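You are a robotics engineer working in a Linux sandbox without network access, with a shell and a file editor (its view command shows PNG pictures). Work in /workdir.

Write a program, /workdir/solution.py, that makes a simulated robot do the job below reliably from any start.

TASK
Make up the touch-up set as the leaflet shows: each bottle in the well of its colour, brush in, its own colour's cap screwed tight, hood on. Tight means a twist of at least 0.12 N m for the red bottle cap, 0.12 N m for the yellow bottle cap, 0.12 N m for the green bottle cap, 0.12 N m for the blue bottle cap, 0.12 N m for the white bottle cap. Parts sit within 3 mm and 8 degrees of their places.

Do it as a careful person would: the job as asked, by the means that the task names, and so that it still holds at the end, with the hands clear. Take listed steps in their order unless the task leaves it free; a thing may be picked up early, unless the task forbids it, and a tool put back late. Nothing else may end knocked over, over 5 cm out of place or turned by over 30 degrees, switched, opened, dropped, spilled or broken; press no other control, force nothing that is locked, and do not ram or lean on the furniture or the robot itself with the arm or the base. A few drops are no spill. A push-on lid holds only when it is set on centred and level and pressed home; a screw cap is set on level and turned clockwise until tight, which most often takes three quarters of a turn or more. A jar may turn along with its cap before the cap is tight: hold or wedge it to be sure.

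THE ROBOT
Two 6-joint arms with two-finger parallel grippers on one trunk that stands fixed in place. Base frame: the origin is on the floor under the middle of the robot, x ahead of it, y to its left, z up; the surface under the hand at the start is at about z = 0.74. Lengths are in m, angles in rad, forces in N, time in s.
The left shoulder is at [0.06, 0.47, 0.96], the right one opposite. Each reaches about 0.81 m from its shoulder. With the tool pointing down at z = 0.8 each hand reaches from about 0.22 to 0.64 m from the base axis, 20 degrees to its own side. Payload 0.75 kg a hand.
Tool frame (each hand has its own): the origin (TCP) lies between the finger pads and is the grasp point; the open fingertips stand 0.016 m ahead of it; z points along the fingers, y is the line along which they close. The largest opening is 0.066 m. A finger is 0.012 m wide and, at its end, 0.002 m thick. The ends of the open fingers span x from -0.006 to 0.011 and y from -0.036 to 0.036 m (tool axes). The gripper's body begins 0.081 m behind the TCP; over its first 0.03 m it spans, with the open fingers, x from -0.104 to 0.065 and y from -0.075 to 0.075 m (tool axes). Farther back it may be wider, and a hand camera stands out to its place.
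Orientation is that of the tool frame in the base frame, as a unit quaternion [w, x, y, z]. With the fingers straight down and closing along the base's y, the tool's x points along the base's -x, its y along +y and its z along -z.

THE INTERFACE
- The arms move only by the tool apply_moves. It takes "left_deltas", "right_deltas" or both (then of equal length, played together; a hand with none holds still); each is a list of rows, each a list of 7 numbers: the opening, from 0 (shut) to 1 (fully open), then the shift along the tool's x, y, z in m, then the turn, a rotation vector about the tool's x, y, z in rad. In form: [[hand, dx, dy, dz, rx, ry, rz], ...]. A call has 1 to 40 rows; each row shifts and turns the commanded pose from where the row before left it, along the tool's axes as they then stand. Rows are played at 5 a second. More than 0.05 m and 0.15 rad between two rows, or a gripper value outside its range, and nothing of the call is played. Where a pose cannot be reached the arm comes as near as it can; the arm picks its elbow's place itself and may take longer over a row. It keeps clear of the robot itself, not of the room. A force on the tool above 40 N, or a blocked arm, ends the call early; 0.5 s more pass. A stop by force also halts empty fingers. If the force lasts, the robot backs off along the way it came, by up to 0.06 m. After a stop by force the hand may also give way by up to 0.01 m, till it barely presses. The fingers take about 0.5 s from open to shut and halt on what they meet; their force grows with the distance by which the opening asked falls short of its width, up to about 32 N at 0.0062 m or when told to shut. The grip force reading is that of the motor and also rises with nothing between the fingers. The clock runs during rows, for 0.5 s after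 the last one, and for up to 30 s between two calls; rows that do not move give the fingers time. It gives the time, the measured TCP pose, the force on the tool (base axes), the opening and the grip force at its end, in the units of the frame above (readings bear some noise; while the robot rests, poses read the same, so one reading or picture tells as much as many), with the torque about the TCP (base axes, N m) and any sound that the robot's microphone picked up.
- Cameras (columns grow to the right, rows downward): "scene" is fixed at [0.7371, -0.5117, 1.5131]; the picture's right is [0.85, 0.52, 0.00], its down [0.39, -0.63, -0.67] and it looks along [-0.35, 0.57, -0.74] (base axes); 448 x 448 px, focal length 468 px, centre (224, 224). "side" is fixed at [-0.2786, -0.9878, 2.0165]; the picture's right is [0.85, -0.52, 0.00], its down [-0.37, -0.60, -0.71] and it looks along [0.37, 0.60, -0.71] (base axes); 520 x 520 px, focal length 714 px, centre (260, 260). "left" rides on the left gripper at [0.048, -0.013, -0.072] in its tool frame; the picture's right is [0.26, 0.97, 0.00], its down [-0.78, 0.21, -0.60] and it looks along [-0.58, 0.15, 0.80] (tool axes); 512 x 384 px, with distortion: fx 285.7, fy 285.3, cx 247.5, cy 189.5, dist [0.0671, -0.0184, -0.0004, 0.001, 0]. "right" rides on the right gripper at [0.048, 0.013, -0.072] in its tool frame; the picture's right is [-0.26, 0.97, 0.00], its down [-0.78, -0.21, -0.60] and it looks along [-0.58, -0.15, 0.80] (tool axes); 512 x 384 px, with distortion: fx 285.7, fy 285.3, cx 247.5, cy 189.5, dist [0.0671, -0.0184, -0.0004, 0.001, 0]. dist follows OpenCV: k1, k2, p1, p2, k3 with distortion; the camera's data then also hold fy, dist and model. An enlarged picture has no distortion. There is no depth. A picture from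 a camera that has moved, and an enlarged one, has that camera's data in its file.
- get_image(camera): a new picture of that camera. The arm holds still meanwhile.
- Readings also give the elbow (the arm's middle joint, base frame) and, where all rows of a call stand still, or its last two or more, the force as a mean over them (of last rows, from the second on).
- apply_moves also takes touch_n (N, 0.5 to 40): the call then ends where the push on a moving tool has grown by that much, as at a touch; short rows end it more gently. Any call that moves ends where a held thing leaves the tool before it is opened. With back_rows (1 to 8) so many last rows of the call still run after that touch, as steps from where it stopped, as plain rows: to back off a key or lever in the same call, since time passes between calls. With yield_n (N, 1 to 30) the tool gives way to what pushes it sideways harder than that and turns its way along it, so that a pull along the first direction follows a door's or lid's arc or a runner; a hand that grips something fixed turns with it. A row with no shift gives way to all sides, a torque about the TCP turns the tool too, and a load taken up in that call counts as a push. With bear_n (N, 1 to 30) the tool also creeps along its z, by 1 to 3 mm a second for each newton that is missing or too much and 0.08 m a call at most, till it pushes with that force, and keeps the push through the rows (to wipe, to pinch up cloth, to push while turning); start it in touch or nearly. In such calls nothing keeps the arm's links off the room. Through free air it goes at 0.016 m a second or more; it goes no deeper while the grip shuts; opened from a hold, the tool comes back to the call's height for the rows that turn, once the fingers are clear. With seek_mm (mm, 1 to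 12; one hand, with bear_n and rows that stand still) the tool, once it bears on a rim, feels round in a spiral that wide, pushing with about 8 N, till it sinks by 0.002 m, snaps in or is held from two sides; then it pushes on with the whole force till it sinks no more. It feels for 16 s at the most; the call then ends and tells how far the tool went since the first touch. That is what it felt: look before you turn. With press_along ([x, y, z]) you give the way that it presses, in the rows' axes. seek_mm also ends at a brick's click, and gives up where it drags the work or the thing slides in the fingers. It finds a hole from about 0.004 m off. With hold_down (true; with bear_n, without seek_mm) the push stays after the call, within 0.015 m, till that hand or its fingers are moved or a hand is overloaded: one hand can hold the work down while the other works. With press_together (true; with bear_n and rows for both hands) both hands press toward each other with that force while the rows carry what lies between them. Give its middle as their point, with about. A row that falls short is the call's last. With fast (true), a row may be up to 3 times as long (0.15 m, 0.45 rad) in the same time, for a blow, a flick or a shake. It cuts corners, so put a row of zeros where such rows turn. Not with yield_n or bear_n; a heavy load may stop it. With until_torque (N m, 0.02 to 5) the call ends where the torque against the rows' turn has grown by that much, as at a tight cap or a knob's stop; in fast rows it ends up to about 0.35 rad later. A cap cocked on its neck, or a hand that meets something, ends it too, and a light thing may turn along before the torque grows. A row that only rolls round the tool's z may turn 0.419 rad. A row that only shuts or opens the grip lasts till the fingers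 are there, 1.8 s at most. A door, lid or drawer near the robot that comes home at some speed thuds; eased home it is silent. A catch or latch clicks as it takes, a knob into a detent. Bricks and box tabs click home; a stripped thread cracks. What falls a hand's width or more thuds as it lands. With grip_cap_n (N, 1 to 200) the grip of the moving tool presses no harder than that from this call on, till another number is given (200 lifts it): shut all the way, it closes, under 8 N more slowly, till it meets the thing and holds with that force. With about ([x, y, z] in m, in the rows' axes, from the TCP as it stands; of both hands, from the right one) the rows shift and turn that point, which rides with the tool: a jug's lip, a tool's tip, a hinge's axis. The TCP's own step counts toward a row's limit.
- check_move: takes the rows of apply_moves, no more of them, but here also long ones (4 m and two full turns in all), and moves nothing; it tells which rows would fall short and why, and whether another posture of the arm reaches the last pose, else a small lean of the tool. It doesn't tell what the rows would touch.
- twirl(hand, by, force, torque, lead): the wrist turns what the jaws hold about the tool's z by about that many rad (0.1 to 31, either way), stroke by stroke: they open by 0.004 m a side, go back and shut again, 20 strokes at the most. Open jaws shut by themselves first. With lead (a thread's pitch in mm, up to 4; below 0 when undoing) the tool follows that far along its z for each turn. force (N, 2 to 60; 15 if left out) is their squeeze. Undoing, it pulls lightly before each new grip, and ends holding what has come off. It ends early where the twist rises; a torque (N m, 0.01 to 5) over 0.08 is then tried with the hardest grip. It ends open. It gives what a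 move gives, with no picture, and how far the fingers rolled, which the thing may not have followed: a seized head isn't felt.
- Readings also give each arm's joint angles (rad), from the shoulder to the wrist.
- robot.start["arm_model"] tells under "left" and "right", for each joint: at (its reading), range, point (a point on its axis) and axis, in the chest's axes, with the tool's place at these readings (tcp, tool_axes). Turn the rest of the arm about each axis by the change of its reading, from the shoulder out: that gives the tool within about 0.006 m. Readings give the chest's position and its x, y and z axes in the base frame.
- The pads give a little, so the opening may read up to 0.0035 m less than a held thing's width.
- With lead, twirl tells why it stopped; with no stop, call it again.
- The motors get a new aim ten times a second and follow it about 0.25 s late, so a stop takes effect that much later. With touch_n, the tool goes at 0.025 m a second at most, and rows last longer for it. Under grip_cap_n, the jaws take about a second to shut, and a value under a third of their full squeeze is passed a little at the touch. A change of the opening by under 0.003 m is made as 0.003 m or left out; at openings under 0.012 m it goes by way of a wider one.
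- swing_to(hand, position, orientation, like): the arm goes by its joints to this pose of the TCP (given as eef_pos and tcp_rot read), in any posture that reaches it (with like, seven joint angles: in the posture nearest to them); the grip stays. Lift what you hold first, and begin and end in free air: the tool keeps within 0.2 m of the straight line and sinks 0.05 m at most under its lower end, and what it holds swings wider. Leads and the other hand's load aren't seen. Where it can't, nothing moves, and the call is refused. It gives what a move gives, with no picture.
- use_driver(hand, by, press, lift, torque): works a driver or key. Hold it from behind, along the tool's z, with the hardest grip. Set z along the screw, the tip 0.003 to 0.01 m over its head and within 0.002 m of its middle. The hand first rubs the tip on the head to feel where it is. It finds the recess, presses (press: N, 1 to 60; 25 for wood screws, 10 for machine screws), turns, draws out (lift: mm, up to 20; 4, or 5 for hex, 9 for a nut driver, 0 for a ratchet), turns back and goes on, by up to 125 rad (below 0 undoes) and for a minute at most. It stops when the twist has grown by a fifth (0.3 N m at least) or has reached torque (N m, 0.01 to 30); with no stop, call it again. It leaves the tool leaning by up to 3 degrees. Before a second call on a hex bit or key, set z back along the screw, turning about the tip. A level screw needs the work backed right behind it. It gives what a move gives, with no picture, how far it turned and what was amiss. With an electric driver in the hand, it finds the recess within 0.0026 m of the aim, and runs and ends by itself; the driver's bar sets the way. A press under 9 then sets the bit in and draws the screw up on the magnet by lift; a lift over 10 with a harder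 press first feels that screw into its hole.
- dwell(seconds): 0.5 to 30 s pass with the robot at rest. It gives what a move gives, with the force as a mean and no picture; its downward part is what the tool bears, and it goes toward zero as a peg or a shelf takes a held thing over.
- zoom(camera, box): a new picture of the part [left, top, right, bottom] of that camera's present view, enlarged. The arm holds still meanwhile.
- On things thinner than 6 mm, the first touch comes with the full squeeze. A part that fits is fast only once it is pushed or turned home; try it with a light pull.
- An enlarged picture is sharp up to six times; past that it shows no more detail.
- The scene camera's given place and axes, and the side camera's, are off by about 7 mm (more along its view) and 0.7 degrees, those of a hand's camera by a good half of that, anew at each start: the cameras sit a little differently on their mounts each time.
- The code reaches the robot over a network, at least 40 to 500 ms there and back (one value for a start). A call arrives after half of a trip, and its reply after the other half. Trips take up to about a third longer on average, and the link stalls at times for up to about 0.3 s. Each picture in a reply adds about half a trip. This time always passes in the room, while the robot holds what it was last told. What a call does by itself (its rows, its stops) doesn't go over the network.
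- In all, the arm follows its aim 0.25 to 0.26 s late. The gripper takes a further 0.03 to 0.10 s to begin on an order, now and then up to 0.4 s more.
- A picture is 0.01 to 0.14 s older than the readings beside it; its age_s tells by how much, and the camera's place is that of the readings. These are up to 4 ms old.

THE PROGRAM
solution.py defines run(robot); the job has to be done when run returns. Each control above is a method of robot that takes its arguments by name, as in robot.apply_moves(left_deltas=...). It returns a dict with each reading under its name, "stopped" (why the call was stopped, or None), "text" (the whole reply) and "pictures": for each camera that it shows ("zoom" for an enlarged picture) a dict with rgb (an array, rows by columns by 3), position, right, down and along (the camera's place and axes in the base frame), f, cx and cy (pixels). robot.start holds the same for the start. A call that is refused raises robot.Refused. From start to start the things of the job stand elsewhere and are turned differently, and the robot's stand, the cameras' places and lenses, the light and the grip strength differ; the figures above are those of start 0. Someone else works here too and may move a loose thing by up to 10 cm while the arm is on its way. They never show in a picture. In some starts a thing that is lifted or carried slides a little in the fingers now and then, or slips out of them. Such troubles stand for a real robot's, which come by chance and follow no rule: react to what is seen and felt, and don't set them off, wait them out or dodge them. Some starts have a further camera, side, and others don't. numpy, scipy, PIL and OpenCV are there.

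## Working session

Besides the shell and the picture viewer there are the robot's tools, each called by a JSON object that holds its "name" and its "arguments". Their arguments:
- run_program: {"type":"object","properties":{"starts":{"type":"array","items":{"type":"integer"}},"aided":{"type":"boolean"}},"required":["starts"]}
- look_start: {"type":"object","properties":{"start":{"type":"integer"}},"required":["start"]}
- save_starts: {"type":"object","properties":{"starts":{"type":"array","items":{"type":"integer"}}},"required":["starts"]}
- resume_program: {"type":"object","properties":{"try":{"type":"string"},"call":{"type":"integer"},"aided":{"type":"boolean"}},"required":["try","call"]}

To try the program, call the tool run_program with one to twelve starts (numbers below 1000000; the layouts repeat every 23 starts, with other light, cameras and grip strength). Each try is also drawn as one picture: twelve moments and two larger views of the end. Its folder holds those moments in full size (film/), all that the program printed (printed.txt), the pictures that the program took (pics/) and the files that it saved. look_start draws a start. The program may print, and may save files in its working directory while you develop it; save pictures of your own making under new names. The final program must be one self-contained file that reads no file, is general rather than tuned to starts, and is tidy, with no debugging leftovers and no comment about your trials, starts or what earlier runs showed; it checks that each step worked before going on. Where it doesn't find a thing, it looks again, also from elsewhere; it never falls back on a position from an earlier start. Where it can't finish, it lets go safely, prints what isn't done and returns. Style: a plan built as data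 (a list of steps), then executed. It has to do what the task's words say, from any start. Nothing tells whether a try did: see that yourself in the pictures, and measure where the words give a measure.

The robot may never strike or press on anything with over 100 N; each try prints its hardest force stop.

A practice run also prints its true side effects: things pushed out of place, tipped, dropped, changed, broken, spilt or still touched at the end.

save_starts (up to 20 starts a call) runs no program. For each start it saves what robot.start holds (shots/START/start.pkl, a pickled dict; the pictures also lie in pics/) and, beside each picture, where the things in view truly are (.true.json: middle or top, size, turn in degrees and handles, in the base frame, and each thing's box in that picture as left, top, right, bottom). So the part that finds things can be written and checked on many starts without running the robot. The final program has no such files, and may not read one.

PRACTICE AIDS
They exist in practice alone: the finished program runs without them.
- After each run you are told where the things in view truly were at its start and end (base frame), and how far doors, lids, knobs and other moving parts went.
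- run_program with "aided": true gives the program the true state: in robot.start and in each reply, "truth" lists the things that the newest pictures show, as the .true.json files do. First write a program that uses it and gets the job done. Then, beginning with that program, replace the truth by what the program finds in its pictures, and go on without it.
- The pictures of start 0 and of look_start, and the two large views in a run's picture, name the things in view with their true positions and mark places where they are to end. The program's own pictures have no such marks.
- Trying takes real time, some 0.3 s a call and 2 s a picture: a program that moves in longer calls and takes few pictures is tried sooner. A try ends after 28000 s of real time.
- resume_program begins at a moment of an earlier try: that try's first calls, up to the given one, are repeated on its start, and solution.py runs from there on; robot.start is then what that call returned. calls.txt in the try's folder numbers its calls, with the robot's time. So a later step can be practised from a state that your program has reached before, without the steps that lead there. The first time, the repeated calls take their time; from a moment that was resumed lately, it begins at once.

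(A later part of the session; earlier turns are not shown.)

```bash
cd /workdir && cat src/80_hands.py && cat src/60_world.py
```

```text
# ---------------------------------------------------------------- picking up and putting down

def locate(world, thing, views, reach=7, tries=2, rise=1):
    """Fit a thing at rest to the views, within about `reach` mm beside and `rise` mm over or under where it was.
    Returns whether it is there."""
    rocks, core = thing.kind == 'brush' and abs(thing.axis[2]) < 0.9, CORES[thing.kind]
    spread = spread_about(thing.pose, core, (reach, reach, rise), (3 if rocks or rise > 1 else 0.7, 3 if rocks else 0.7, reach * 1.5))
    guesses = [spin(unit(np.cross(thing.axis, Z)) * rock * DEG, carry(thing.pose, core * MM * Z)) @ thing.pose for rock in (0, 8, -8)[:1 + 2 * rocks]]
    solids = world.solids(thing, opaque=True) + world.loads()
    fits = [fit_well(thing.shape, guess, views, spread, solids, tries) for guess in guesses]
    fit = max(fits, key=lambda fit: fit.support + fit.hold + 0.04 * (fit is fits[0]))
    TRACE('locate', views[-1], [(thing.shape, fit.pose)], f'{thing.name} {fit.support:.2f} {fit.count} {fit.hold:.2f} {(gap(thing.pose, fit.pose) / (MM, MM, MM, DEG, DEG, DEG)).round(1)}')
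    good = fit.support > 0.55 and fit.count > 20 and (rise == 1 or fit.hold > 0.52)
    if good:
        thing.pose = fit.pose
    return good


def look_at(world, arm, thing, room=1.5):
    return world.look(arm, carry(thing.pose if thing.in_hand is None else arm.pose @ thing.in_hand, SKINS[thing.kind] * room))


def sight_load(world, arm):
    """See how the held thing sits in the fingers; it may have slid there."""
    thing = arm.held
    view = look_at(world, arm, thing)
    guess, pad, lever = view.tool @ thing.in_hand, carry(view.tool, PAD), np.eye(6)
    lever[:3, 3:] = np.cross(pad - guess[:3, 3], np.eye(3)).T
    shape, fits = SHAPES[thing.kind]('shaded') if thing.colour == 'white' else thing.shape, []
    for slid, turned in ((2, 5), (5, 15)):
        spread = lever @ spread_of((slid, 0.4, slid), (1, turned, 1), view.tool[:3, :3]) @ lever.T
        if thing.kind == 'hood':
            spread = spread_of((1, 1, 2 * slid), (0.3, 0.3, 2))
        fits.append(fit_well(shape, guess, [view], spread, tries=1 + 4 * len(fits)))
        if fits[0].support > 0.7:
            break
    fit = fits[-1] if fits[-1].support > fits[0].support + 0.1 else fits[0]
    if thing.kind == 'hood':                    # its handle doesn't show how far off it is: take the least slide that looks the same
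        ray, slide = view.tool[:3, :3] @ ((PAD - arm.mount[:3, 3]) * (1, 0, 1)), gap(guess, fit.pose)[:3]
        weights = ray * (9, 9, 1)
        slide -= ray * (weights @ slide) / (weights @ ray)
        fit.pose = shift(slide * (length(slide) > 4 * MM)) @ guess
    TRACE('load', view, [(shape, fit.pose)], f'{thing.name} {fit.support:.2f} {fit.count} {len(fits)} {(gap(thing.in_hand, inv(view.tool) @ fit.pose) / (MM, MM, MM, DEG, DEG, DEG)).round(1)}')
    if fit.support > 0.5 and fit.count > 15:
        thing.in_hand = inv(view.tool) @ fit.pose


def roomy_opening(world, arm, tool, thing, width):
    """The opening that keeps the fingers clearest of both a thing and its neighbours."""
    spares = SPARE + np.array([0, 1, 2, 4]) * MM
    solids = [solid for solid in world.solids(thing) if solid[0] not in (BOARD, TABLE)]
    room = [clearance(gripper_balls(width + 2 * spare, arm.mount), tool, solids)[0] for spare in spares]
    return min(width + 2 * spares[np.minimum(spares, room).argmax()], FULL_OPENING)


def hover(world, thing, leg):
    """Take the hand to just before its grip and look at the thing. Returns whether it lies as planned."""
    arm = leg.arm
    world.use(arm)
    thing.pose = leg.start
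    arm.opening = min(leg.width + 0.018, FULL_OPENING)
    world.travel(arm, leg.tool(thing.pose) @ BACK_OFF)
    if thing.kind == 'hood':                    # once it is held, it veils the tray
        world.sight_tray(world.look(arm))
    if not locate(world, thing, [look_at(world, arm, thing)], tries=4):
        world.robot.dwell(seconds=1.5)
        seen = locate(world, thing, [look_at(world, arm, thing, 2.5)], 12, 10)
        if not seen and all(length(thing.at - point) > 0.005 for point in world.blind_spots):
            world.blind_spots.append(thing.at)
            raise Trouble(f'the {thing.name} is not where it was')
    moved = gap(leg.tool(leg.start), leg.tool(thing.pose))
    return length(moved[:3]) < 0.005 and length(moved[3:]) < 9 * DEG


def take(world, thing, leg):
    """Put the fingers round a thing and shut them."""
    arm, goal = leg.arm, leg.tool(thing.pose)
    opening = arm.opening = roomy_opening(world, arm, goal, thing, leg.width)
    arm.slide(goal @ shift(-0.018 * Z))
    arm.slide(shift(0.4 * (carry(goal, -0.018 * Z) - arm.pose[:3, 3])) @ goal, 0.01)
    TRACE('at grip', None, (), (gap(arm.pose, goal) / (MM, MM, MM, DEG, DEG, DEG)).round(1))
    arm.grip(0)
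    TRACE('take', None, (), f'{thing.name} width {arm.width / MM:.1f} of {leg.width / MM:.1f} open {opening / MM:.0f}')
    if not max(leg.width - leg.slack - 5 * MM, 0.8 * MM) < arm.width < leg.width - leg.slack + 3 * MM:
        arm.grip(opening)
        raise Trouble(f'missed the {thing.name}')
    in_hand = inv(arm.pose) @ thing.pose @ leg.skew
    middle = carry(in_hand @ leg.grip, PAD)
    squared = spin(swing((in_hand @ leg.grip)[:3, 1], Y), middle)
    arm.held, arm.held_width, thing.in_hand, thing.home = thing, arm.width, shift(-middle[1] * Y) @ squared @ in_hand, None


def lift(world, arm):
    """Raise the held thing till it is clear, first drawing it out if it lies under the rack."""
    balls, start = world.balls(arm), arm.pose
    solids = [solid for solid in world.solids() if solid[0] not in (BOARD, TABLE)]

    def room(way, solids):
        poses = [shift(way * share + 0.003 * Z) @ start for share in (0.25, 0.6, 1)] + [shift(way + Z * z) @ start for z in (0.014, 0.027, 0.04)]
        return clearance(balls, poses, solids, 0.003).min() if np.isfinite(arm.joints_at(poses)).all() else -1

    way = 0 * Z
    if arm.held.kind != 'hood' and -1 < room(way, [(RACK_BAR, world.tray)]) < 0.003:
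        ways = [way] + [level(bearing) * size for size in (0.012, 0.025, 0.045, 0.06) for bearing in np.arange(12) * np.pi / 6]
        way = max(ways, key=lambda way: room(way, solids) - 0.04 * length(way))
        TRACE('draw out', None, (), f'{(way / MM).round()} {room(way, solids) / MM:.1f}')
        arm.slide(shift(way + 0.004 * Z) @ start, 0.01)
    tops = [top for top in (shift(way + Z * z) @ start for z in (0.02, 0.04, 0.07, 0.1)) if np.isfinite(arm.joints_at(top)).all()]
    if tops:
        arm.slide(next((top for top in tops[1:] if clearance(balls[balls[:, 3] == 0], top, solids)[0] > 0), tops[-1]))


def release(world, arm):
    """Open the fingers and draw them back."""
    thing = arm.held
    thing.pose = arm.pose @ thing.in_hand
    arm.held = thing.in_hand = None
    arm.grip(roomy_opening(world, arm, arm.pose, thing, arm.held_width + 1.5 * MM))
    arm.slide(arm.pose @ BACK_OFF)


def put_down(world, arm, pose):
    thing = arm.held
    world.travel(arm, raised(pose, 0.03) @ inv(thing.in_hand))
    sight_load(world, arm)
    goal = pose @ inv(thing.in_hand)
    arm.slide(raised(goal, 0.006))
    arm.slide(goal, 0.006, force=-0.5 * Z)
    TRACE('down', None, (), (gap(arm.pose, goal) / (MM, MM, MM, DEG, DEG, DEG)).round(1))
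    release(world, arm)
    thing.pose = pose


def fetch(world, thing, goal=None):
    """Take a thing up in a grip that suits its goal. Returns the arm and the pose in which it is to arrive."""
    for _ in range(8):
        leg = best_leg(world, thing, goal)
        if hover(world, thing, leg):
            take(world, thing, leg)
            lift(world, leg.arm)
            if leg.last:
                return leg.arm, leg.end
            put_down(world, leg.arm, leg.end)
    raise Trouble(f'found no grip for the {thing.name}')


def effort(world, thing, goal=None):
    try:
        return plan_leg(world, thing, goal).cost
    except Cornered:
        return np.inf


def effort_with(world, thing, other, pose):
    """How hard it would be to take a thing up if another stood in this pose."""
    pose, other.pose = other.pose, pose
    cost = effort(world, thing)
    other.pose = pose
    return cost


def make_way(world, thing, seat):
    """Set aside the loose things that corner this one, and those that it would corner from its seat."""
    others = sorted((other for other in world.loose() if other is not thing), key=lambda other: length(other.at - thing.at))
    for other in others:
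        in_way = (length(other.at - thing.at) < 0.15 and (cost := effort(world, thing)) > GRAZING
                  and effort_with(world, thing, other, raised(other.pose, -1)) < cost - 20)
        walled_in = (other.kind != 'hood' and length(other.at - seat[:3, 3]) < 0.12
                     and effort_with(world, other, thing, seat) > effort(world, other) + 6)
        if in_way or walled_in:
            TRACE('set aside', None, (), f'{other.name} {in_way} {walled_in}')
            put_down(world, *fetch(world, other))


def free_hand(world, arm):
    """Put back what a hand holds, and draw its fingers out from among the things."""
    if arm.held:
        arm.note(world.robot.dwell(seconds=0.6))
    if arm.held and arm.width > 0.4 * arm.held_width:
        with contextlib.suppress(Trouble):
            lift(world, arm)
            put_down(world, arm, arm.held.pose)
    if arm.held:
        arm.held.in_hand, arm.held = None, None
    if arm.opening == 0:
        arm.grip(arm.width + 2 * SPARE + 4 * MM)
    if arm.pose[2, 3] < TRAY_Z + 0.09:
        with contextlib.suppress(Trouble):
            arm.slide(arm.pose @ BACK_OFF)
# ---------------------------------------------------------------- what stands where

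STAND = block((-400, 190), (-620, 620), (700, 835))
ALL_THINGS = block((-235, 150), (-470, 500), (-42, 78))     # the space in which loose things may stand, in the tray's frame


@dataclass(eq=False)
class Thing:
    kind: str
    colour: str
    pose: np.ndarray                        # in the base frame, as last seen
    in_hand: np.ndarray = None              # in the tool frame, while it is held
    home: str = None                        # the well at which it has been put, by its colour, or 'tray'
    oriented: bool = False                  # whether its label or its mouth has been seen

    def __post_init__(self):
        self.shape = SHAPES[self.kind](self.colour)
        self.name = f'{self.colour} {self.kind}' if self.kind in ('bottle', 'cap') else self.kind

    @property
    def at(self):
        return self.pose[:3, 3]

    @property
    def axis(self):
        return self.pose[:3, 2]

    def solids(self, pose=None):
        return [(piece, self.pose if pose is None else pose) for piece in self.shape if piece.planes is not None]


def clearance(balls, poses, solids, most=0.025):
    """For each pose, the least distance of the balls that ride on it from the solids, up to `most`."""
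    poses = np.asarray(poses).reshape(-1, 4, 4)
    points = (balls[:, :3] @ poses[:, :3, :3].transpose(0, 2, 1) + poses[:, None, :3, 3]).reshape(-1, 3)
    radii = np.tile(balls[:, 3], len(poses))
    low, high = np.ascontiguousarray(points.T - radii - most), np.ascontiguousarray(points.T + radii + most)
    least, largest = low.min(1), high.max(1)
    room = np.full(len(points), most)
    for piece, pose in solids:
        box = carry(pose, piece.box)
        bottom, top = box.min(0), box.max(0)
        if (least > top).any() or (largest < bottom).any():
            continue
        near = np.flatnonzero((low[2] < top[2]) & (low[1] < top[1]) & (high[1] > bottom[1]) & (low[0] < top[0]) & (high[0] > bottom[0]))
        if len(near):
            room[near] = np.minimum(room[near], piece.distance(carry(inv(pose), points[near])) - radii[near])
    return room.reshape(len(poses), -1).min(1)


class World:
    """The arms, the fixed bench and the loose things, with safe ways to move among them and to look at them."""

    def __init__(self, robot):
        self.robot = robot
        self.arms = {side: Arm(robot, side) for side in SIDES}
        self.calibration = Calibration(self.arms.values(), shift((0.55, 0, TRAY_Z)))
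        self.fixed_cameras = {name: View(picture).told for name, picture in robot.start['pictures'].items() if name not in SIDES}
        self.things = []
        self.blind_spots = []                   # places where a hand once failed to see a thing from close by
        self.unexplored = [ALL_THINGS]

    @property
    def tray(self):
        return self.calibration.tray

    def at_well(self, kind, colour):
        return next((thing for thing in self.things if thing.kind == kind and thing.home == colour), None)

    def loose(self):
        return [thing for thing in self.things if thing.home is None]

    def solids(self, *without, opaque=False):
        """All that stands in a hand's way, or only what stands in a camera's."""
        fixed = [(piece, self.tray) for piece in BENCH + (self.unexplored + [WALL]) * (not opaque) if piece.planes is not None]
        loose = [solid for thing in self.things if thing.in_hand is None and thing not in without for solid in thing.solids()]
        return fixed + [(STAND, np.eye(4))] + [solid for solid in loose if solid[0].look or not opaque]

    def balls(self, arm, opening=None):
        """The outline of a hand with what it holds."""
        balls = gripper_balls(arm.width if opening is None else opening, arm.mount)
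        if arm.held:
            balls = np.vstack([balls, np.c_[carry(arm.held.in_hand, SKINS[arm.held.kind]), np.zeros(len(SKINS[arm.held.kind]))]])
        return balls

    def route(self, arm, start, goal, margin=0.022):
        """Joint angles from start to goal, with the arm turned from the wall and raised as far as it takes to clear everything."""
        balls = self.balls(arm, max(arm.width, arm.opening))
        sweep = max(length(gap(arm.pose_at(a), arm.pose_at(b)) * (1, 1, 1, 0.12, 0.12, 0.12))
                    for a, b in itertools.pairwise(np.linspace(start, goal, 5))) * 4
        count = int(sweep / 0.012) + 2
        path, gone = np.linspace(start, goal, count), np.linspace(0, sweep, count)
        apart = np.maximum(abs(gone[:, None] - gone) - 0.025, 0)
        for joint, solids in enumerate(([(WALL, self.tray)], [solid for solid in self.solids() if solid[0] is not WALL])):
            ends = clearance(balls, [arm.pose_at(start), arm.pose_at(goal)], solids, margin) - 0.002
            wanted = np.minimum(margin - 0.001, np.minimum(ends[0] + gone, ends[1] + sweep - gone))
            axes, _, poses = map(np.array, zip(*(links(arm.shoulder, joints) for joints in path)))
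            notch = np.array([spin(axis * -0.03, arm.shoulder) for axis in axes[:, joint]])
            dodge, near = np.zeros(count), np.arange(count)
            while len(near := near[clearance(balls, poses[near], solids, margin) < wanted[near]]):
                dodge[near] += 0.03
                poses[near] = notch[near] @ poses[near]
                if dodge.max() > 0.47:
                    raise Trouble('no free way')
            path[:, joint] -= np.maximum(dodge - 1.5 * apart, 0).max(1)
        return np.vstack([start, path, goal])

    def travel(self, arm, goal, pace=1.0):
        """Take a hand through free air to a pose."""
        joints = arm.joints_at(goal)
        if not np.isfinite(joints).all():
            raise Trouble('out of reach')
        route = self.route(arm, arm.joints, joints)
        poses = [arm.pose_at(joints) for joints in route]
        steps = np.array([gap(a, b) for a, b in itertools.pairwise(poses)])
        rows = np.max([np.linalg.norm(steps[:, :3], axis=1) / 0.036, np.linalg.norm(steps[:, 3:], axis=1) / 0.125,
                       abs(np.diff(route, axis=0)).max(1) / 0.16], 0)
        marks = np.r_[0, np.cumsum(rows / pace + 1e-9)]
        shares = eased(int(marks[-1] + 2.7)) * marks[-1]
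        if stopped := arm.follow(np.stack([np.interp(shares, marks, column) for column in route.T], 1)):
            raise Trouble(f'the {arm.side} arm stopped on its way: {stopped}')

    def park(self, arm):
        side = SIDES[arm.side]
        pose = frame(turn(Z * side * -0.2) @ DOWN, (0.27, side * 0.43, 1.0))
        if length(gap(arm.pose, pose)) > 0.08:
            self.travel(arm, pose)

    def use(self, arm):
        """Give this arm the table."""
        for other in self.arms.values():
            if other is not arm:
                self.park(other)

    def zoom(self, camera, pose, points):
        """A picture from a camera that stands at this pose, enlarged as far as still shows the points."""
        lens = self.robot.start['pictures'][camera]
        size = np.array(lens['rgb'].shape[1::-1], float)
        middle, share = size / 2, 1.0
        if points is not None:
            local = carry(inv(pose), points)
            flat = local[:, :2] / np.maximum(local[:, 2:], 0.02)
            pixels = np.clip(flat * lens['f'] + (lens['cx'], lens['cy']), 0, size)
            share = np.clip(((np.ptp(pixels, axis=0) + 24) / size).max(), 0.17, 1)
            middle = np.clip((pixels.min(0) + pixels.max(0)) / 2, size * share / 2, size * (1 - share / 2))
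        box = np.r_[middle - size * share / 2, middle + size * share / 2].round().astype(int).tolist()
        return View(self.robot.zoom(camera=camera, box=box)['pictures']['zoom'])

    def gaze(self, camera, points=None):
        """A view from a fixed camera."""
        view = self.zoom(camera, self.fixed_cameras[camera], points)
        view.pose = self.fixed_cameras[camera]
        view.screens = [solid for arm in self.arms.values() for solid in arm.solids()]
        return view

    def look(self, arm, points=None):
        """A view from a hand's camera."""
        view = self.zoom(arm.side, arm.pose @ arm.mount, points)
        arm.note_camera(view.told)
        view.arm, view.reading, view.width_held = arm, arm.reading, arm.width
        return self.aligned(view)

    def aligned(self, view):
        """Place a hand camera's view by the newest calibration, with the hand's own fingers as screens."""
        arm = view.arm
        view.tool = arm.pose_at(view.reading + arm.errors[:6])
        view.pose = view.tool @ arm.mount
        view.screens = [(piece, view.tool) for piece in finger_shape(view.width_held)]
        return view

    def loads(self):
        """What the hands hold, as far as it hides things."""
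        return [solid for arm in self.arms.values() if arm.held for solid in arm.held.solids(arm.pose @ arm.held.in_hand) if solid[0].look]

    def screens(self):
        """The things that may hide the bench."""
        return self.loads() + [solid for thing in self.things if thing.in_hand is None for solid in thing.solids() if solid[0].look]

    def sight_tray(self, view):
        """Add what a view shows of the tray to the calibration."""
        arm = view.arm
        solids = self.screens()
        spread = self.calibration.doubt(arm, self.tray[:3, 3])
        fit = fit_well(BENCH, self.tray, [view], spread * 2 + spread_of(1, 0.3), solids)
        fit = fit_shape(BENCH, fit.pose, [view], spread_of(8, 3), solids, seek=False)
        good = fit.support > 0.66 and fit.hold > 0.64 and fit.count > 40
        if good:
            self.calibration.saw_tray(arm, view, fit)
            self.aligned(view)
        TRACE('tray', view, [(BENCH, self.tray if good else fit.pose)], f'{fit.support:.2f} {fit.count} {fit.hold:.2f}')
        return good

    def sight_fingers(self, arm):
        """Find the camera's place on the hand from how it sees the fingers."""
        views, shapes = [], []
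        for opening in (0.022, 0.05):
            arm.grip(opening)
            view = self.look(arm)
            eye = arm.told_mount[:3, 3]
            view.pose, view.screens = arm.told_mount, []
            shape = [Piece(piece.points - eye, piece.look) for piece in finger_shape(arm.width)]
            fit = fit_shape(shape, shift(eye), [view], spread_of(4, 0.2), start=views[-1].pose if views else None)
            fit = fit_shape(shape, shift(eye), [view], spread_of(4, 0.2), start=fit.pose)
            fit = fit_shape(shape, shift(eye), [view], spread_of(4, 0.2), start=fit.pose, seek=False)
            TRACE('fingers', view, [(shape, fit.pose)], f'{fit.support:.2f}')
            views.append(fit)
        good = [fit for fit in views if fit.support > 0.6]
        if good:
            middle = np.mean([gap(shift(eye), fit.pose) for fit in good], 0)
            self.calibration.saw_fingers(arm, shift(eye) @ inv(nudged(shift(eye), middle)) @ arm.told_mount, good[-1].spread)
        return bool(good)

    def viewpoint(self, arm, point, distance=0.17, way=None, slant=0.45):
        """A free pose from which a hand's camera sees a point past the fingers, looking about along `way`
        and that far from straight down."""
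        sight = unit(np.array([-0.22, 0.04 * SIDES[arm.side], 1]))
        outward = heading(point - arm.shoulder)
        rots = np.array([turn(Z * (outward + yaw)) @ turn(Y * -lean) @ DOWN
                         for yaw in np.arange(-5, 6) * 0.4 for lean in np.arange(-2, 7) * 0.16])
        poses = np.tile(np.eye(4), (len(rots), 1, 1))
        poses[:, :3, :3], poses[:, :3, 3] = rots, point - rots @ (arm.mount[:3, 3] + sight * distance)
        joints, sights = arm.joints_at(poses), rots @ sight
        wish = np.sin(slant) * (level(outward) if way is None else way) - np.cos(slant) * Z
        cost = np.linalg.norm(sights - wish, axis=1) + 0.05 * abs(np.nan_to_num(joints - arm.joints)).max(1)
        order = [k for k in np.argsort(cost) if room_to_limits(joints[k]) > 0.03]
        for k in order[:25]:
            if clearance(self.balls(arm), poses[k], self.solids())[0] > 0.018:
                return poses[k], cost[k]
        return None, np.inf

    def approach(self, point, distance, way=None, slant=0.45, within=np.inf, arms=None):
        """Take the camera of the hand that does it best to such a viewpoint. Returns that arm, if any comes near enough."""
        options = [(*self.viewpoint(arm, point, distance, way, slant), arm) for arm in arms or self.arms.values()]
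        pose, cost, arm = min(options, key=lambda option: option[1])
        if cost >= within:
            return None
        self.use(arm)
        arm.opening = FULL_OPENING
        self.travel(arm, pose)
        return arm

    def close_views(self, point, size):
        """Views of what lies within `size` mm of a point from two sides, each after the camera has got used to the light."""
        views = []
        for bearing in (-1.0, 1.0):
            if arm := self.approach(point, 0.23 if self.unexplored else 0.19, level(bearing)):
                self.robot.dwell(seconds=1.5)
                views.append(self.look(arm, point + corners(*[(-size, size)] * 3)))
        return views
```

```bash
cd /workdir && cat src/70_plan.py && cat /tmp/e26.py /tmp/e27.py && cat tools/trace.py
```

```text
# ---------------------------------------------------------------- choosing grips and relays

@dataclass
class Hold:
    """A way to grip a thing, at any pitch of the hand about the line along which the fingers close."""
    height: float               # mm along the thing's axis
    depth: float                # mm by which the fingertips reach past that
    width: float                # mm
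    yaw: float = 0              # degrees by which that line is turned about the axis
    endways: bool = False       # that line lies along the axis
    risk: float = 0             # cost as against the surest grip

    def grip(self, pitch, twist=0):
        """The tool's pose in the thing's frame."""
        rot = turn(Z * (self.yaw * DEG + twist)) @ turn(X * self.endways * np.pi / 2) @ turn(Y * pitch) @ DOWN
        return frame(rot, Z * self.height * MM) @ shift(np.array([-3, 0, self.depth - 16]) * MM)


HOLDS = {'bottle': [Hold(9, 6, 30, yaw) for yaw in (0, 90, 180, 270)],
         'cap': [Hold(4, 5, 26), Hold(0, 4, 27, endways=True, risk=6)],
         'brush': [Hold(21, 4, 16), *(Hold(height, 5, 4, risk=8) for height in (2, -5, -12)), Hold(21, -3.6, 12, endways=True, risk=34),
                   Hold(0, 4, 54, endways=True, risk=30)],
         'hood': [*(Hold(41, 5, 50 + (skew != 0), yaw + skew, risk=abs(skew) / 2) for yaw in (0, 180) for skew in (0, 11, -11, 19, -19)),
                  *(Hold(41, 5, 14, yaw, risk=4) for yaw in (90, 270))]}
PAD = np.array([3, 0, 11]) * MM     # where things sit between the fingers
SPARE = 4 * MM                      # the least room beside each open finger
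GRAZING = 60                        # the least cost of a grip in which a finger may graze something
BACK_OFF = shift(-0.045 * Z)
CAP_WIDTH, STROKE_STEP = 26 * MM, 7.5 * DEG


def grips_of(thing, holds, mount):
    """All tool poses in which the gripper clears the rest of a thing, each with the width gripped and its risk."""
    found = []
    for hold in holds:
        grips = np.array([hold.grip(k * 7.5 * DEG) for k in range(-24, 24)])
        rest = [solid for solid in thing.solids(np.eye(4)) if solid[0].distance(Z * hold.height * MM) > 0]
        room = clearance(gripper_balls(hold.width * MM, mount), grips, rest)
        found += [(grip, hold.width * MM, hold.risk) for grip in grips[room > -0.0005]]
    return map(np.array, zip(*found))


def likenesses(kind, pose, rolls=(0,)):
    """The poses that can't be told from this one; of a lying round thing, those with y level or rolled by so many degrees."""
    if kind == 'bottle':
        return pose[None]
    if kind == 'hood':
        return pose @ YAWS[::12]
    if abs(pose[2, 2]) > 0.95:
        return pose @ YAWS
    return np.concatenate([pose @ spin(Z * (np.arctan2(pose[2, 1], pose[2, 0]) + roll * DEG)) @ YAWS[::12] for roll in rolls])


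def posture_cost(arm, tools):
    """How awkward the arm is in each of these tool poses."""
    joints = arm.joints_at(tools)
    room = room_to_limits(joints)
    cost = 5 * (1 + tools[..., 2, 2]) + 15 * np.maximum(0.2 - room, 0) + 0.15 * abs(np.nan_to_num(joints[..., 5]))
    return np.where(room > 0.02, cost, np.inf)


def crowding_cost(arm, tools, opening, solids):
    """How near the gripper comes to the solids in each of these tool poses, and on its way in and out."""
    balls = gripper_balls(opening, arm.mount)
    tips, rest = (np.vstack([some, some - (0, 0, 0.02, 0)]) for some in (balls[balls[:, 2] > 0.008], balls[balls[:, 2] <= 0.008]))
    rest = np.vstack([rest, balls[balls[:, 3] > 0] + (*BACK_OFF[:3, 3], 0)])
    near, far = clearance(tips, tools, solids, 0.008), clearance(rest, tools, solids, 0.012)
    cost = 3 * (1 - near / 0.008) ** 2 + 12 * (1 - far / 0.012) ** 2 + (far < 0.002) * (GRAZING - 8000 * far + 16)
    return np.where((near > -0.001) & (far > -0.0015), cost, np.inf)


def free_spots(world, thing):
    """Places on the board with room round them, spread over it."""
    border = 15 * (thing.kind == 'hood')
    grid = carry(world.tray, corners(np.arange(border - 172, 100 - border, 15), np.arange(border - 330, 331 - border, 15), (-30,)))
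    standing = [solid for solid in world.solids(thing) if carry(solid[1], solid[0].points)[:, 2].max() > BOARD_Z + 0.004]
    room = clearance(np.array([(0, 0, 0.005, 0), (0, 0, 0.03, 0)]), [shift(point) for point in grid], standing, 0.06)
    spots = []
    for k in np.argsort(0.03 * grid[:, 0] + 0.01 * abs(grid[:, 1]) - room):
        if room[k] > 0.032 and all(length(grid[k] - spot) > 0.055 for spot in spots):
            spots.append(grid[k])
    return spots


def relay_places(world, thing):
    """Ways to leave a thing on the board for a new grip, each with its likenesses."""
    heights = dict(STANCES[thing.kind])
    stances = [shift(Z * heights[0] * MM)] if 0 in heights else []
    if not stances or thing.axis[2] < 0.7:
        flat = frame(turn(Y * np.pi / 2), np.array([-HOLDS[thing.kind][0].height, 0, heights[90]]) * MM)
        stances += list(flat @ YAWS[::6]) if thing.kind == 'bottle' else [flat]
    kinds = []
    for stance in stances:
        alike = len(likenesses(thing.kind, stance))
        kinds += [likenesses(thing.kind, yaw @ stance) for yaw in (YAWS[:1] if alike == 24 else YAWS[::2])]
    return [shift(spot) @ poses for spot in free_spots(world, thing) for poses in kinds]


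@dataclass
class Leg:
    """One carry of a thing in one grip."""
    arm: Arm
    grip: np.ndarray
    width: float
    start: np.ndarray
    end: np.ndarray
    last: bool
    cost: float                 # of this leg and those after it
    skew: np.ndarray            # the turn that the fingers give the thing as they shut, in its own frame
    slack: float = 0            # by how much that makes it narrower than `width`

    def tool(self, pose):
        return pose @ self.skew @ self.grip


def plan_leg(world, thing, goal=None, holds=None):
    """The first leg of the easiest way to get a thing to its goal, if need be by way of relays on the board.
    With no goal, any free place on the board will do."""
    goals = [] if goal is None else [likenesses(thing.kind, goal)]
    places = [likenesses(thing.kind, thing.pose, (0, 13, -13))] + goals + relay_places(world, thing)
    numbers = np.arange(len(places))
    final = numbers == 1 if goals else numbers > 0
    poses, place = np.concatenate(places), np.repeat(numbers, [len(p) for p in places])
    firsts = np.searchsorted(place, numbers)
    arms, solids = list(world.arms.values()), world.solids(thing)
    grips, widths, risks = grips_of(thing, holds or HOLDS[thing.kind], arms[0].mount)
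    upward = poses[:, 2, :3]
    rows, columns = np.nonzero((abs(upward @ grips[:, :3, 1].T) < 0.26) & (upward @ grips[:, :3, 2].T < -0.42))
    cost = np.full((len(poses), 2, len(grips)), np.inf, np.float32)
    for a, arm in enumerate(arms):
        cost[rows, a, columns] = posture_cost(arm, poses[rows] @ grips[columns]) + risks[columns] / 2
    load = np.c_[SKINS[thing.kind], np.zeros(len(SKINS[thing.kind]))]
    checked = set()

    def check(p, a):
        """Add the costs of crowding at one place for one arm."""
        checked.add((p, a))
        rows, columns = np.nonzero(np.isfinite(cost[:, a]) & (place == p)[:, None])
        tools = poses[rows] @ grips[columns]
        extra = np.where(np.isfinite(posture_cost(arms[a], tools @ BACK_OFF) + posture_cost(arms[a], raised(tools, 0.03))), 0, np.inf)
        for width in np.unique(widths[columns]):
            same = widths[columns] == width
            extra[same] += crowding_cost(arms[a], tools[same], width + 2 * SPARE, solids)
        if 0 < p <= len(goals):                 # with its camera underneath, a hand doesn't see the seat
            extra += 8 * np.maximum(-tools[:, 2, 0] - 0.3, 0)
        if p > len(goals) and len(rows):
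            room = clearance(load, [raised(poses[rows[0]], z) for z in (0.015, 0.03, 0.045)], solids, 0.015).min()
            extra += 600 * (0.015 - room) if room > 0.006 else np.inf
        cost[rows, a, columns] += extra

    for p, a in itertools.product(range(1 + len(goals)), range(2)):
        check(p, a)
    while True:
        left = np.where(final, 0, np.inf)
        for _ in range(4):
            onward = cost + np.where(place == 0, np.inf, left[place])[:, None, None].astype(np.float32)
            total = cost + onward.min(0) + 10
            left = np.minimum(left, np.minimum.reduceat(total.min((1, 2)), firsts))
        if not np.isfinite(left[0]):
            raise Cornered
        legs, p = [], 0
        while not final[p]:
            k, a, g = np.unravel_index(total[place == p].argmin(), total[place == p].shape)
            legs.append((a, g, firsts[p] + k, onward[:, a, g].argmin()))
            p = place[legs[-1][3]]
        new = {(place[k], a) for a, _, *ends in legs for k in ends} - checked
        if not new:
            a, g, start, end = legs[0]
            TRACE('plan', None, (), f'{thing.name} {left[0]:.1f} ' + ' | '.join(f'{arms[a].side} w{widths[g] / MM:.0f} tilt{np.arccos(-(poses[s] @ grips[g])[2, 2]) / DEG:.0f}>{np.arccos(-(poses[e] @ grips[g])[2, 2]) / DEG:.0f} to {poses[e][:3, 3].round(3)}' for a, g, s, e in legs) + f' checks {len(checked)}')
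            return Leg(arms[a], grips[g], widths[g], poses[start], poses[end], len(legs) == 1, left[0], np.eye(4))
        for p, a in new:
            check(p, a)


def legs_askew(world, brush):
    """Legs to a relay in which the fingers come askew at a brush's stem, and turn it square as they shut."""
    for angle, height, way in itertools.product(np.array([25, 45, 60]) * DEG, (-3, -10), (1, -1)):
        turned = Thing(brush.kind, brush.colour, spin(Z * way * angle, carry(brush.pose, Z * height * MM)) @ brush.pose)
        with contextlib.suppress(Cornered):
            leg = plan_leg(world, turned, holds=[Hold(height, 5, 4 / np.cos(angle) + 8 * np.tan(angle), risk=15 * angle)])
            yield replace(leg, start=brush.pose, last=False, skew=inv(brush.pose) @ leg.start, slack=leg.width - 4 * MM)


def best_leg(world, thing, goal):
    legs = []
    with contextlib.suppress(Cornered):
        legs.append(plan_leg(world, thing, goal))
    if thing.kind == 'brush' and all(leg.cost > GRAZING for leg in legs):
        legs += legs_askew(world, thing)
    if not legs:
        raise Cornered(f'no grip gets the {thing.name} to its place')
    return min(legs, key=lambda leg: leg.cost)


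def plan_strokes(world, cap):
    """The arm, and its grips from first to last, for the longest clockwise stroke on a cap that sits on its bottle."""
    best, solids = (0, None, None), world.solids(cap)
    for arm, pitch in itertools.product(world.arms.values(), np.arange(-7, 8) * 7.5 * DEG):
        grips = np.array([HOLDS['cap'][0].grip(pitch, -k * STROKE_STEP) for k in range(48)])
        tools = cap.pose @ grips
        cost = posture_cost(arm, tools) + posture_cost(arm, tools @ BACK_OFF) * 0.01
        fit = np.isfinite(cost)
        if fit.any():
            cost[fit] += crowding_cost(arm, tools[fit], CAP_WIDTH + 2 * SPARE, solids)
        for first in np.flatnonzero(np.isfinite(cost)):
            span = np.arange(first, first + 28) % 48
            worth = np.arange(28) / (8 + np.arange(28)) / (10 + np.maximum.accumulate(cost[span]))
            if worth.max() > best[0]:
                best = worth.max(), arm, grips[span[:worth.argmax() + 1]]
    if best[1] is None:
        raise Trouble(f'no room to turn the {cap.name}')
    return best[1:]
def plays(d):
    P=[]
    with open(d+'/plays.pkl','rb') as f:
        while True:
            try: P.append(pickle.load(f))
            except EOFError: return P
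def setup(robot,d,n,col):
    now=robot.start
    ck=max(f for f in os.listdir(d+'/ck') if int(f[:4])<=n)
    world,done=load(d+'/ck/'+ck,robot); _t[1]=n
    P=[p for p in plays(d) if p['n']>n and len(p['aims'])]
    arm=world.arms[P[0]['side']]; arm.note(now); arm.aim=P[0]['aim0']; arm.aim_known=True; arm.habit=P[0]['habit']
    cap=the(world,'cap',col); cap.home=col; cap.pose=seat_of(world,'cap',col)
    def tell(w):
        world.zoom(arm.side,arm.pose@arm.mount,carry(cap.pose,SKINS['cap']*2.5))
        tr={t['name']:t for t in _truth['last']}
        c,b=tr.get(col+' bottle cap'),tr.get(col+' touch-up bottle')
        if not (c and b): return LOG(w,'untold',c,b)
        LOG(w,'hand %.1f T %.2f w %.1f c-b %d (b %d)'%(heading(arm.pose[:3,1])/DEG,arm.torque@arm.pose[:3,2],arm.width/MM,(c['yaw']-b['yaw'])%360,b['yaw']),c['centre'],c['tilt'],b['centre'],b['tilt'])
    return world,arm,cap,P,tell
def again(arm,p):
    if p['fn'][0]=='grip': arm.grip(0 if p['w']<0.03 else 0.034)
    else:
        if not arm.aim_known: arm.take_aim()
        arm.play(list(p['aims']),**p['o'])
def expA(robot):
    world,arm,cap,P,tell=setup(robot,'/workdir/runs/038_start292',494,'blue')
    arm.opening=0.034
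    for p in P:
        if p['n']>512: break
        again(arm,p)
        if p['n']>=496: tell('%d %s'%(p['n'],p['fn'][:2]))
def expB(robot):
    world,arm,cap,P,tell=setup(robot,'/workdir/runs/038_start276',880,'white')
    arm.opening=0
    for p in P:
        if p['n']>885: break
        if p['n']==885: arm.opening=0.044
        again(arm,p)
        if p['n']>=884: tell('%d %s'%(p['n'],p['fn'][:2])); world.gaze('scene',carry(cap.pose,SKINS['cap']*6)); LOG([(t['centre'],t['tilt']) for t in _truth['last'] if 'white' in t['name']])
def run(robot): _G['start']=None; guarded(expA if robot.start['t']<1500 else expB,robot)
def expA(robot):
    world,arm,cap,P,tell=setup(robot,'/workdir/runs/038_start292',494,'blue')
    arm.opening=0.034
    for p in P:
        if p['n']>498: break
        again(arm,p)
    arm.aim_known=False
    a2,grips=plan_strokes(world,cap); LOG(a2.side,len(grips),heading((cap.pose@grips[0])[:3,1])/DEG)
    def brush(): 
        LOG([(t['centre'],t['yaw'],t['tilt']) for t in _truth['last'] if 'brush' in t['name'] and abs(t['centre'][1]+0.02)<0.01])
    def regrip(now, then):
        arm.follow(arm.joints_at(cap.pose @ grips[np.linspace(now, then, abs(now - then) + 1).round().astype(int)]))
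    now=0
    global PRESS
    for first,tq,press,wait in ((6,.2,.5,0),(6,.2,.5,0),(6,.2,.5,20),(11,.2,.5,0),(6,.2,6,0),(6,.3,6,0),(11,.2,6,0),(6,.2,.5,0),(6,.2,.5,0)):
        regrip(now,first); PRESS=-press*Z
        if wait: world.robot.dwell(seconds=wait)
        angle,tw=stroke(world,arm,cap,grips[:first+5],tq,first)
        tell('first %d tq %.2f press %.1f'%(first,tq,press)); brush()
        now=int(np.clip(first+angle/STROKE_STEP,1,len(grips)))-1
def run(robot): _G['start']=None; guarded(expA,robot)
# ---- development tracing (appended to experiments only)
import os, pickle, time, sys, traceback
np.set_printoptions(precision=4,suppress=True,linewidth=200)
os.makedirs('tr',exist_ok=True); os.makedirs('ck',exist_ok=True); _log=open('log.txt','w',buffering=1); _n=[0]; _t=[0,0]; _truth={'last':[],'fixed':[]}; import resource; _G={}
def LOG(*a): print('[%d %.0fs cpu%.0f]'%(_t[1],_t[0],time.process_time()),*a,file=_log)
def tpose(t):
    return frame(Rotation.from_euler('ZX',[t['yaw'],t['tilt']],degrees=True).as_matrix(),t['centre'])
def tkind(t):
    n=t['name']; return 'bottle' if 'touch-up bottle' in n else 'cap' if 'cap' in n else 'brush' if 'brush' in n else 'hood' if 'hood' in n else None
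def told(thing,pool=None,at=None):
    at=thing.at if at is None else at
    ts=[t for t in (pool or _truth['last']) if tkind(t)==thing.kind and (thing.kind in('brush','hood') or thing.colour in t['name']) and 'centre' in t]
    if not ts: return 'untold'
    t=min(ts,key=lambda t:length(np.array(t['centre'])-at))
    return 'true-est %s yaw %.0f tilt %.0f'%(((np.array(t['centre'])-at)/MM).round(1),t['yaw'],t['tilt'])
def TRACE(tag,view=None,items=(),text=''):
    if isinstance(view,World):
        LOG(tag,'tray',(view.tray[:3,3]/MM).round(1),round(heading(view.tray[:3,0])/DEG,2),'missing',missing(view))
        for t in view.things: LOG('   ',t.name,t.home,(t.at/MM).round(),'axis',t.axis.round(2),told(t,_truth.get('fixed')))
        return
    if tag=='step':
        f=sys._getframe(1).f_locals
        save((f['world'],f['done']),'ck/%04d'%_t[1])
    if tag in('locate','load') and items:
        th=sys._getframe(1).f_locals['thing']; text+=' | '+told(th,None,items[0][1][:3,3])
    if view is None: return LOG(tag,text)
    _n[0]+=1; im=np.clip(view.rgb,0,255).astype(np.uint8)[:,:,::-1].copy()
    for k,(shape,pose) in enumerate(items):
        P,N,L=outline(shape,pose,view,(),200)
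        for u in view.project(P)[0]: cv2.circle(im,tuple((u*16).astype(int)),8,((255,0,255),(0,255,0),(0,0,255))[min(k,2)],-1,cv2.LINE_AA,4)
    t='%d %s %s'%(_n[0],tag,text); cv2.putText(im,t,(3,14),0,.45,(0,0,0),3); cv2.putText(im,t,(3,14),0,.45,(0,255,255),1)
    cv2.imwrite('tr/%04d.jpg'%_n[0],im,[1,85]); LOG('pic',t)
_tl=open('truth.pkl','wb')
class Spy:
    def __init__(s,r): s.r=r; s.start=r.start; s.Refused=r.Refused; s.see(r.start,'start',{})
    def see(s,out,name,kw):
        _t[0]=out.get('t',_t[0])
        if 'truth' in out and out.get('pictures'):
            _truth['last']=out['truth']; pickle.dump((_t[1],_t[0],out['truth']),_tl); _tl.flush()
            if name=='start': _truth['fixed']=list(out['truth'])
            elif kw.get('camera') in('scene','side'):
                for t in out['truth']:
                    if tkind(t) in('bottle','cap','hood'): _truth['fixed']=[o for o in _truth['fixed'] if o['name']!=t['name']]
                    _truth['fixed'].append(t)
    def __getattr__(s,name):
        def f(**kw):
            try: out=getattr(s.r,name)(**kw)
            except s.Refused as e: _t[1]+=1; LOG('REFUSED',name,e); raise
            _t[1]+=1; s.see(out,name,kw)
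            if out.get('stopped') and 'torque' not in out['stopped']: LOG('STOPPED',name,out['stopped'])
            if out.get('sound') or 'sound' in out.get('text','').lower(): LOG('SOUND',[l for l in out['text'].split('\n') if 'sound' in l.lower()])
            return out
        return f
def fmt(d): return np.r_[d[:3]/MM,d[3:]/DEG].round(1)
_rec=open('plays.pkl','wb'); _play=Arm.play
def play(s,aims,**o):
    a0,r0=s.aim,s.reading; out=_play(s,aims,**o)
    pickle.dump(dict(k='play',n=_t[1],t=_t[0],side=s.side,aim0=a0,r0=r0,aims=np.array(aims),r=s.reading,F=s.force,T=s.torque,o=o,w=s.width,held=s.held and s.held.kind,stop=out,habit=s.habit.copy(),fn=[sys._getframe(i).f_code.co_name for i in (1,2,3)]),_rec); _rec.flush(); return out
Arm.play=play
def save(obj,name):
    class P(pickle.Pickler):
        def persistent_id(s,o):
            if isinstance(o,Spy): return 'ROBOT'
            if isinstance(o,Step): return 'STEP%d'%PLAN.index(o)
            if isinstance(o,type) and globals().get(o.__name__) is o and o.__module__==World.__module__: return o.__name__
    with open(name+'.pkl','wb') as f: P(f,2).dump((obj,_t[1],_G['start']))
def load(path,robot):
    robot=Spy(robot)
    class U(pickle.Unpickler):
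        def persistent_load(s,i): return robot if i=='ROBOT' else PLAN[int(i[4:])] if i.startswith('STEP') else globals()[i]
    obj,_t[1],start=U(open(path,'rb')).load(); robot.start=_G['start']=start
    return obj
def guarded(f,*a):
    try: return f(*a)
    except Exception:
        LOG('CRASH',traceback.format_exc()); print('CRASH',traceback.format_exc()[-300:])
    finally: LOG('END rss',resource.getrusage(0).ru_maxrss>>10)
_run=run
def run(robot):
    _G['start']={'pictures':{k:{**p,'rgb':p['rgb'][:,:,:1]*0} for k,p in robot.start['pictures'].items()}}
    guarded(_run,Spy(robot))
```

```bash
cd /workdir && cat runs/040_start292/log.txt | cut -c1-220; echo; cat runs/039_start292/log.txt | cut -c1-220; ls runs | tail -20; cat /tmp/capyaw.py
```

```text
[498 1014s cpu2] right 16 -164.5050055034572
[503 1024s cpu2] stroke 14 of 75.0 from 6 stopped in row 11 (right hand): the torq w 24.4 T [-0.19  0.08 -0.14] F [-0.7 -1.3  2.8] h 0.0
[505 1025s cpu2] first 6 tq 0.20 press 0.5 hand 137.3 T -0.02 w 34.3 c-b 85 (b -88) [0.486, -0.019, 0.824] 0 [0.486, -0.019, 0.792] 0
[505 1025s cpu2] []
[510 1033s cpu2] stroke -5 of 75.0 from 6 stopped in row 8 (right hand): the torqu w 24.1 T [ 0.12 -0.2  -0.13] F [-6.3 -5.6 -1.3] h 0.0
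[512 1035s cpu2] first 6 tq 0.20 press 0.5 hand 155.5 T -0.03 w 34.0 c-b 83 (b -90) [0.485, -0.02, 0.824] 0 [0.485, -0.02, 0.792] 0
[512 1035s cpu2] []
[518 1063s cpu2] stroke -7 of 75.0 from 6 stopped in row 8 (right hand): the torqu w 24.4 T [ 0.08 -0.17 -0.09] F [-8.  -5.1 -1.4] h 0.1
[520 1065s cpu2] first 6 tq 0.20 press 0.5 hand 157.3 T 0.00 w 34.3 c-b 83 (b -89) [0.485, -0.02, 0.824] 0 [0.485, -0.02, 0.792] 0
[520 1065s cpu2] []
[525 1076s cpu2] stroke -12 of 112.5 from 11 stopped in row 13 (right hand): the torq w 23.8 T [-0.14  0.1  -0.11] F [5.6 7.6 4. ] h 0.1
[527 1078s cpu2] first 11 tq 0.20 press 0.5 hand 124.3 T 0.01 w 34.0 c-b 83 (b -88) [0.484, -0.021, 0.824] 0 [0.484, -0.021, 0.792] 0
[527 1078s cpu2] []
[532 1085s cpu2] stroke -4 of 75.0 from 6 stopped in row 7 (right hand): the torqu w 24.4 T [-0.02 -0.1  -0.06] F [-4.1 -4.1 -1.4] h 0.2
[534 1087s cpu2] first 6 tq 0.20 press 6.0 hand 154.7 T -0.00 w 34.3 c-b 82 (b -88) [0.484, -0.021, 0.824] 0 [0.484, -0.021, 0.792] 0
[534 1087s cpu2] []
[539 1094s cpu2] stroke -2 of 75.0 from 6 stopped in row 9 (right hand): the torqu w 24.4 T [ 0.01 -0.19 -0.2 ] F [-6.4 -6.  -1.7] h 0.2
[541 1096s cpu2] first 6 tq 0.30 press 6.0 hand 152.1 T 0.01 w 34.3 c-b 81 (b -88) [0.484, -0.021, 0.824] 0 [0.484, -0.021, 0.792] 0
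[541 1096s cpu2] []
[546 1106s cpu2] stroke -12 of 112.5 from 11 stopped in row 12 (right hand): the torq w 24.8 T [-0.14  0.   -0.26] F [5.5 5.9 3.9] h 0.2
[548 1108s cpu2] first 11 tq 0.20 press 6.0 hand 124.3 T -0.02 w 34.3 c-b 83 (b -88) [0.485, -0.021, 0.824] 0 [0.485, -0.021, 0.792] 0
[548 1108s cpu2] []
[553 1116s cpu2] stroke -4 of 75.0 from 6 stopped in row 8 (right hand): the torqu w 24.1 T [ 0.02 -0.14 -0.04] F [-2.8 -3.2  0.2] h 0.3
[555 1118s cpu2] first 6 tq 0.20 press 0.5 hand 155.1 T 0.00 w 34.0 c-b 83 (b -88) [0.484, -0.021, 0.824] 0 [0.484, -0.021, 0.792] 0
[555 1118s cpu2] []
[560 1126s cpu3] stroke -6 of 75.0 from 6 stopped in row 8 (right hand): the torqu w 24.1 T [ 0.16 -0.26 -0.07] F [-5.5 -4.3 -1.6] h 0.3
[562 1127s cpu3] first 6 tq 0.20 press 0.5 hand 156.5 T 0.03 w 34.0 c-b 83 (b -89) [0.485, -0.02, 0.824] 0 [0.485, -0.02, 0.792] 0
[562 1127s cpu3] []
[562 1127s cpu3] END rss 95

[497 1009s cpu2] 496 ['follow', 'stroke'] hand 83.5 T -0.14 w 24.8 c-b 95 (b -93) [0.485, -0.02, 0.824] 0 [0.485, -0.02, 0.793] 0
[499 1011s cpu3] 497 ['grip', 'stroke'] hand 83.2 T -0.03 w 34.7 c-b 95 (b -93) [0.485, -0.02, 0.824] 0 [0.485, -0.02, 0.792] 0
[501 1015s cpu3] 498 ['follow', 'regrip'] hand -164.4 T 0.00 w 34.7 c-b 95 (b -93) [0.485, -0.02, 0.824] 0 [0.485, -0.02, 0.792] 0
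[503 1016s cpu3] 499 ['grip', 'stroke'] hand -164.2 T -0.02 w 24.4 c-b 95 (b -93) [0.485, -0.02, 0.824] 0 [0.485, -0.02, 0.793] 0
[505 1017s cpu3] 500 ['follow', 'stroke'] hand -165.5 T -0.01 w 24.4 c-b 95 (b -90) [0.484, -0.021, 0.829] 0 [0.484, -0.02, 0.797] 0
[507 1018s cpu3] 501 ['grip', 'stroke'] hand -165.2 T 0.03 w 34.3 c-b 95 (b -91) [0.484, -0.02, 0.824] 0 [0.484, -0.02, 0.792] 0
[510 1022s cpu3] 503 ['follow', 'regrip'] hand 150.4 T 0.02 w 34.3 c-b 95 (b -91) [0.484, -0.02, 0.824] 0 [0.484, -0.02, 0.792] 0
[512 1023s cpu3] 504 ['grip', 'stroke'] hand 150.3 T -0.01 w 24.8 c-b 95 (b -90) [0.485, -0.02, 0.824] 1 [0.485, -0.02, 0.793] 1
[514 1025s cpu3] 505 ['follow', 'stroke'] hand -164.1 T -0.06 w 24.8 c-b 137 (b -87) [0.486, -0.02, 0.825] 1 [0.485, -0.02, 0.793] 1
[516 1029s cpu3] 506 ['follow', 'stroke'] hand 146.4 T -0.01 w 24.4 c-b 95 (b -89) [0.485, -0.021, 0.825] 1 [0.484, -0.021, 0.794] 0
[518 1031s cpu3] 507 ['grip', 'stroke'] hand 146.4 T 0.01 w 34.7 c-b 95 (b -89) [0.484, -0.021, 0.824] 0 [0.484, -0.021, 0.792] 0
[521 1034s cpu3] 509 ['follow', 'regrip'] hand -164.4 T -0.04 w 34.7 c-b 95 (b -89) [0.484, -0.021, 0.824] 0 [0.484, -0.021, 0.792] 0
[523 1035s cpu3] 510 ['grip', 'stroke'] hand -164.1 T 0.01 w 24.4 c-b 95 (b -90) [0.486, -0.02, 0.824] 1 [0.486, -0.02, 0.793] 1
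[525 1036s cpu3] 511 ['follow', 'stroke'] hand -167.2 T -0.04 w 24.4 c-b 95 (b -91) [0.485, -0.02, 0.83] 0 [0.485, -0.02, 0.798] 0
[527 1038s cpu3] 512 ['grip', 'stroke'] hand -167.0 T 0.00 w 34.7 c-b 95 (b -91) [0.485, -0.02, 0.824] 0 [0.485, -0.02, 0.792] 0
[527 1038s cpu3] END rss 95
033_start252
033_start258
034_start231
035_start231
036_start231
037_start231
038_start276
038_start278
038_start279
038_start284
038_start285
038_start287
038_start290
038_start291
038_start292
038_start293
038_start295
038_start296
039_start292
040_start292
import sys,pickle,re
import numpy as np
for d in sys.argv[1:]:
    T=[]
    with open(d+'/truth.pkl','rb') as f:
        while True:
            try: T.append(pickle.load(f))
            except EOFError: break
    L=open(d+'/log.txt').read().split('\n'); out=[]
    for i,l in enumerate(L):
        if '] strokes ' in l:
            n=int(l[1:].split()[0]); col=re.search(r'locate (\w+) cap',L[i-1])[1]
            def get(tr,nm): 
                return next((t for t in tr if t['name']==nm),None)
            b=[t for t in T if t[0]<=n][-1][2]
            c0,b0=get(b,col+' bottle cap'),get(b,col+' touch-up bottle')
            a=next(t[2] for t in T[::-1] if get(t[2],col+' bottle cap') and get(t[2],col+' touch-up bottle'))
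            c1,b1=get(a,col+' bottle cap'),get(a,col+' touch-up bottle')
            out.append('%s %d(%.3f)'%(col[:3],720+((c0['yaw']-(b0 or b1)['yaw'])-(c1['yaw']-b1['yaw']))%360,c0['centre'][2]))
    print(d[-3:],'  '.join(out))
```

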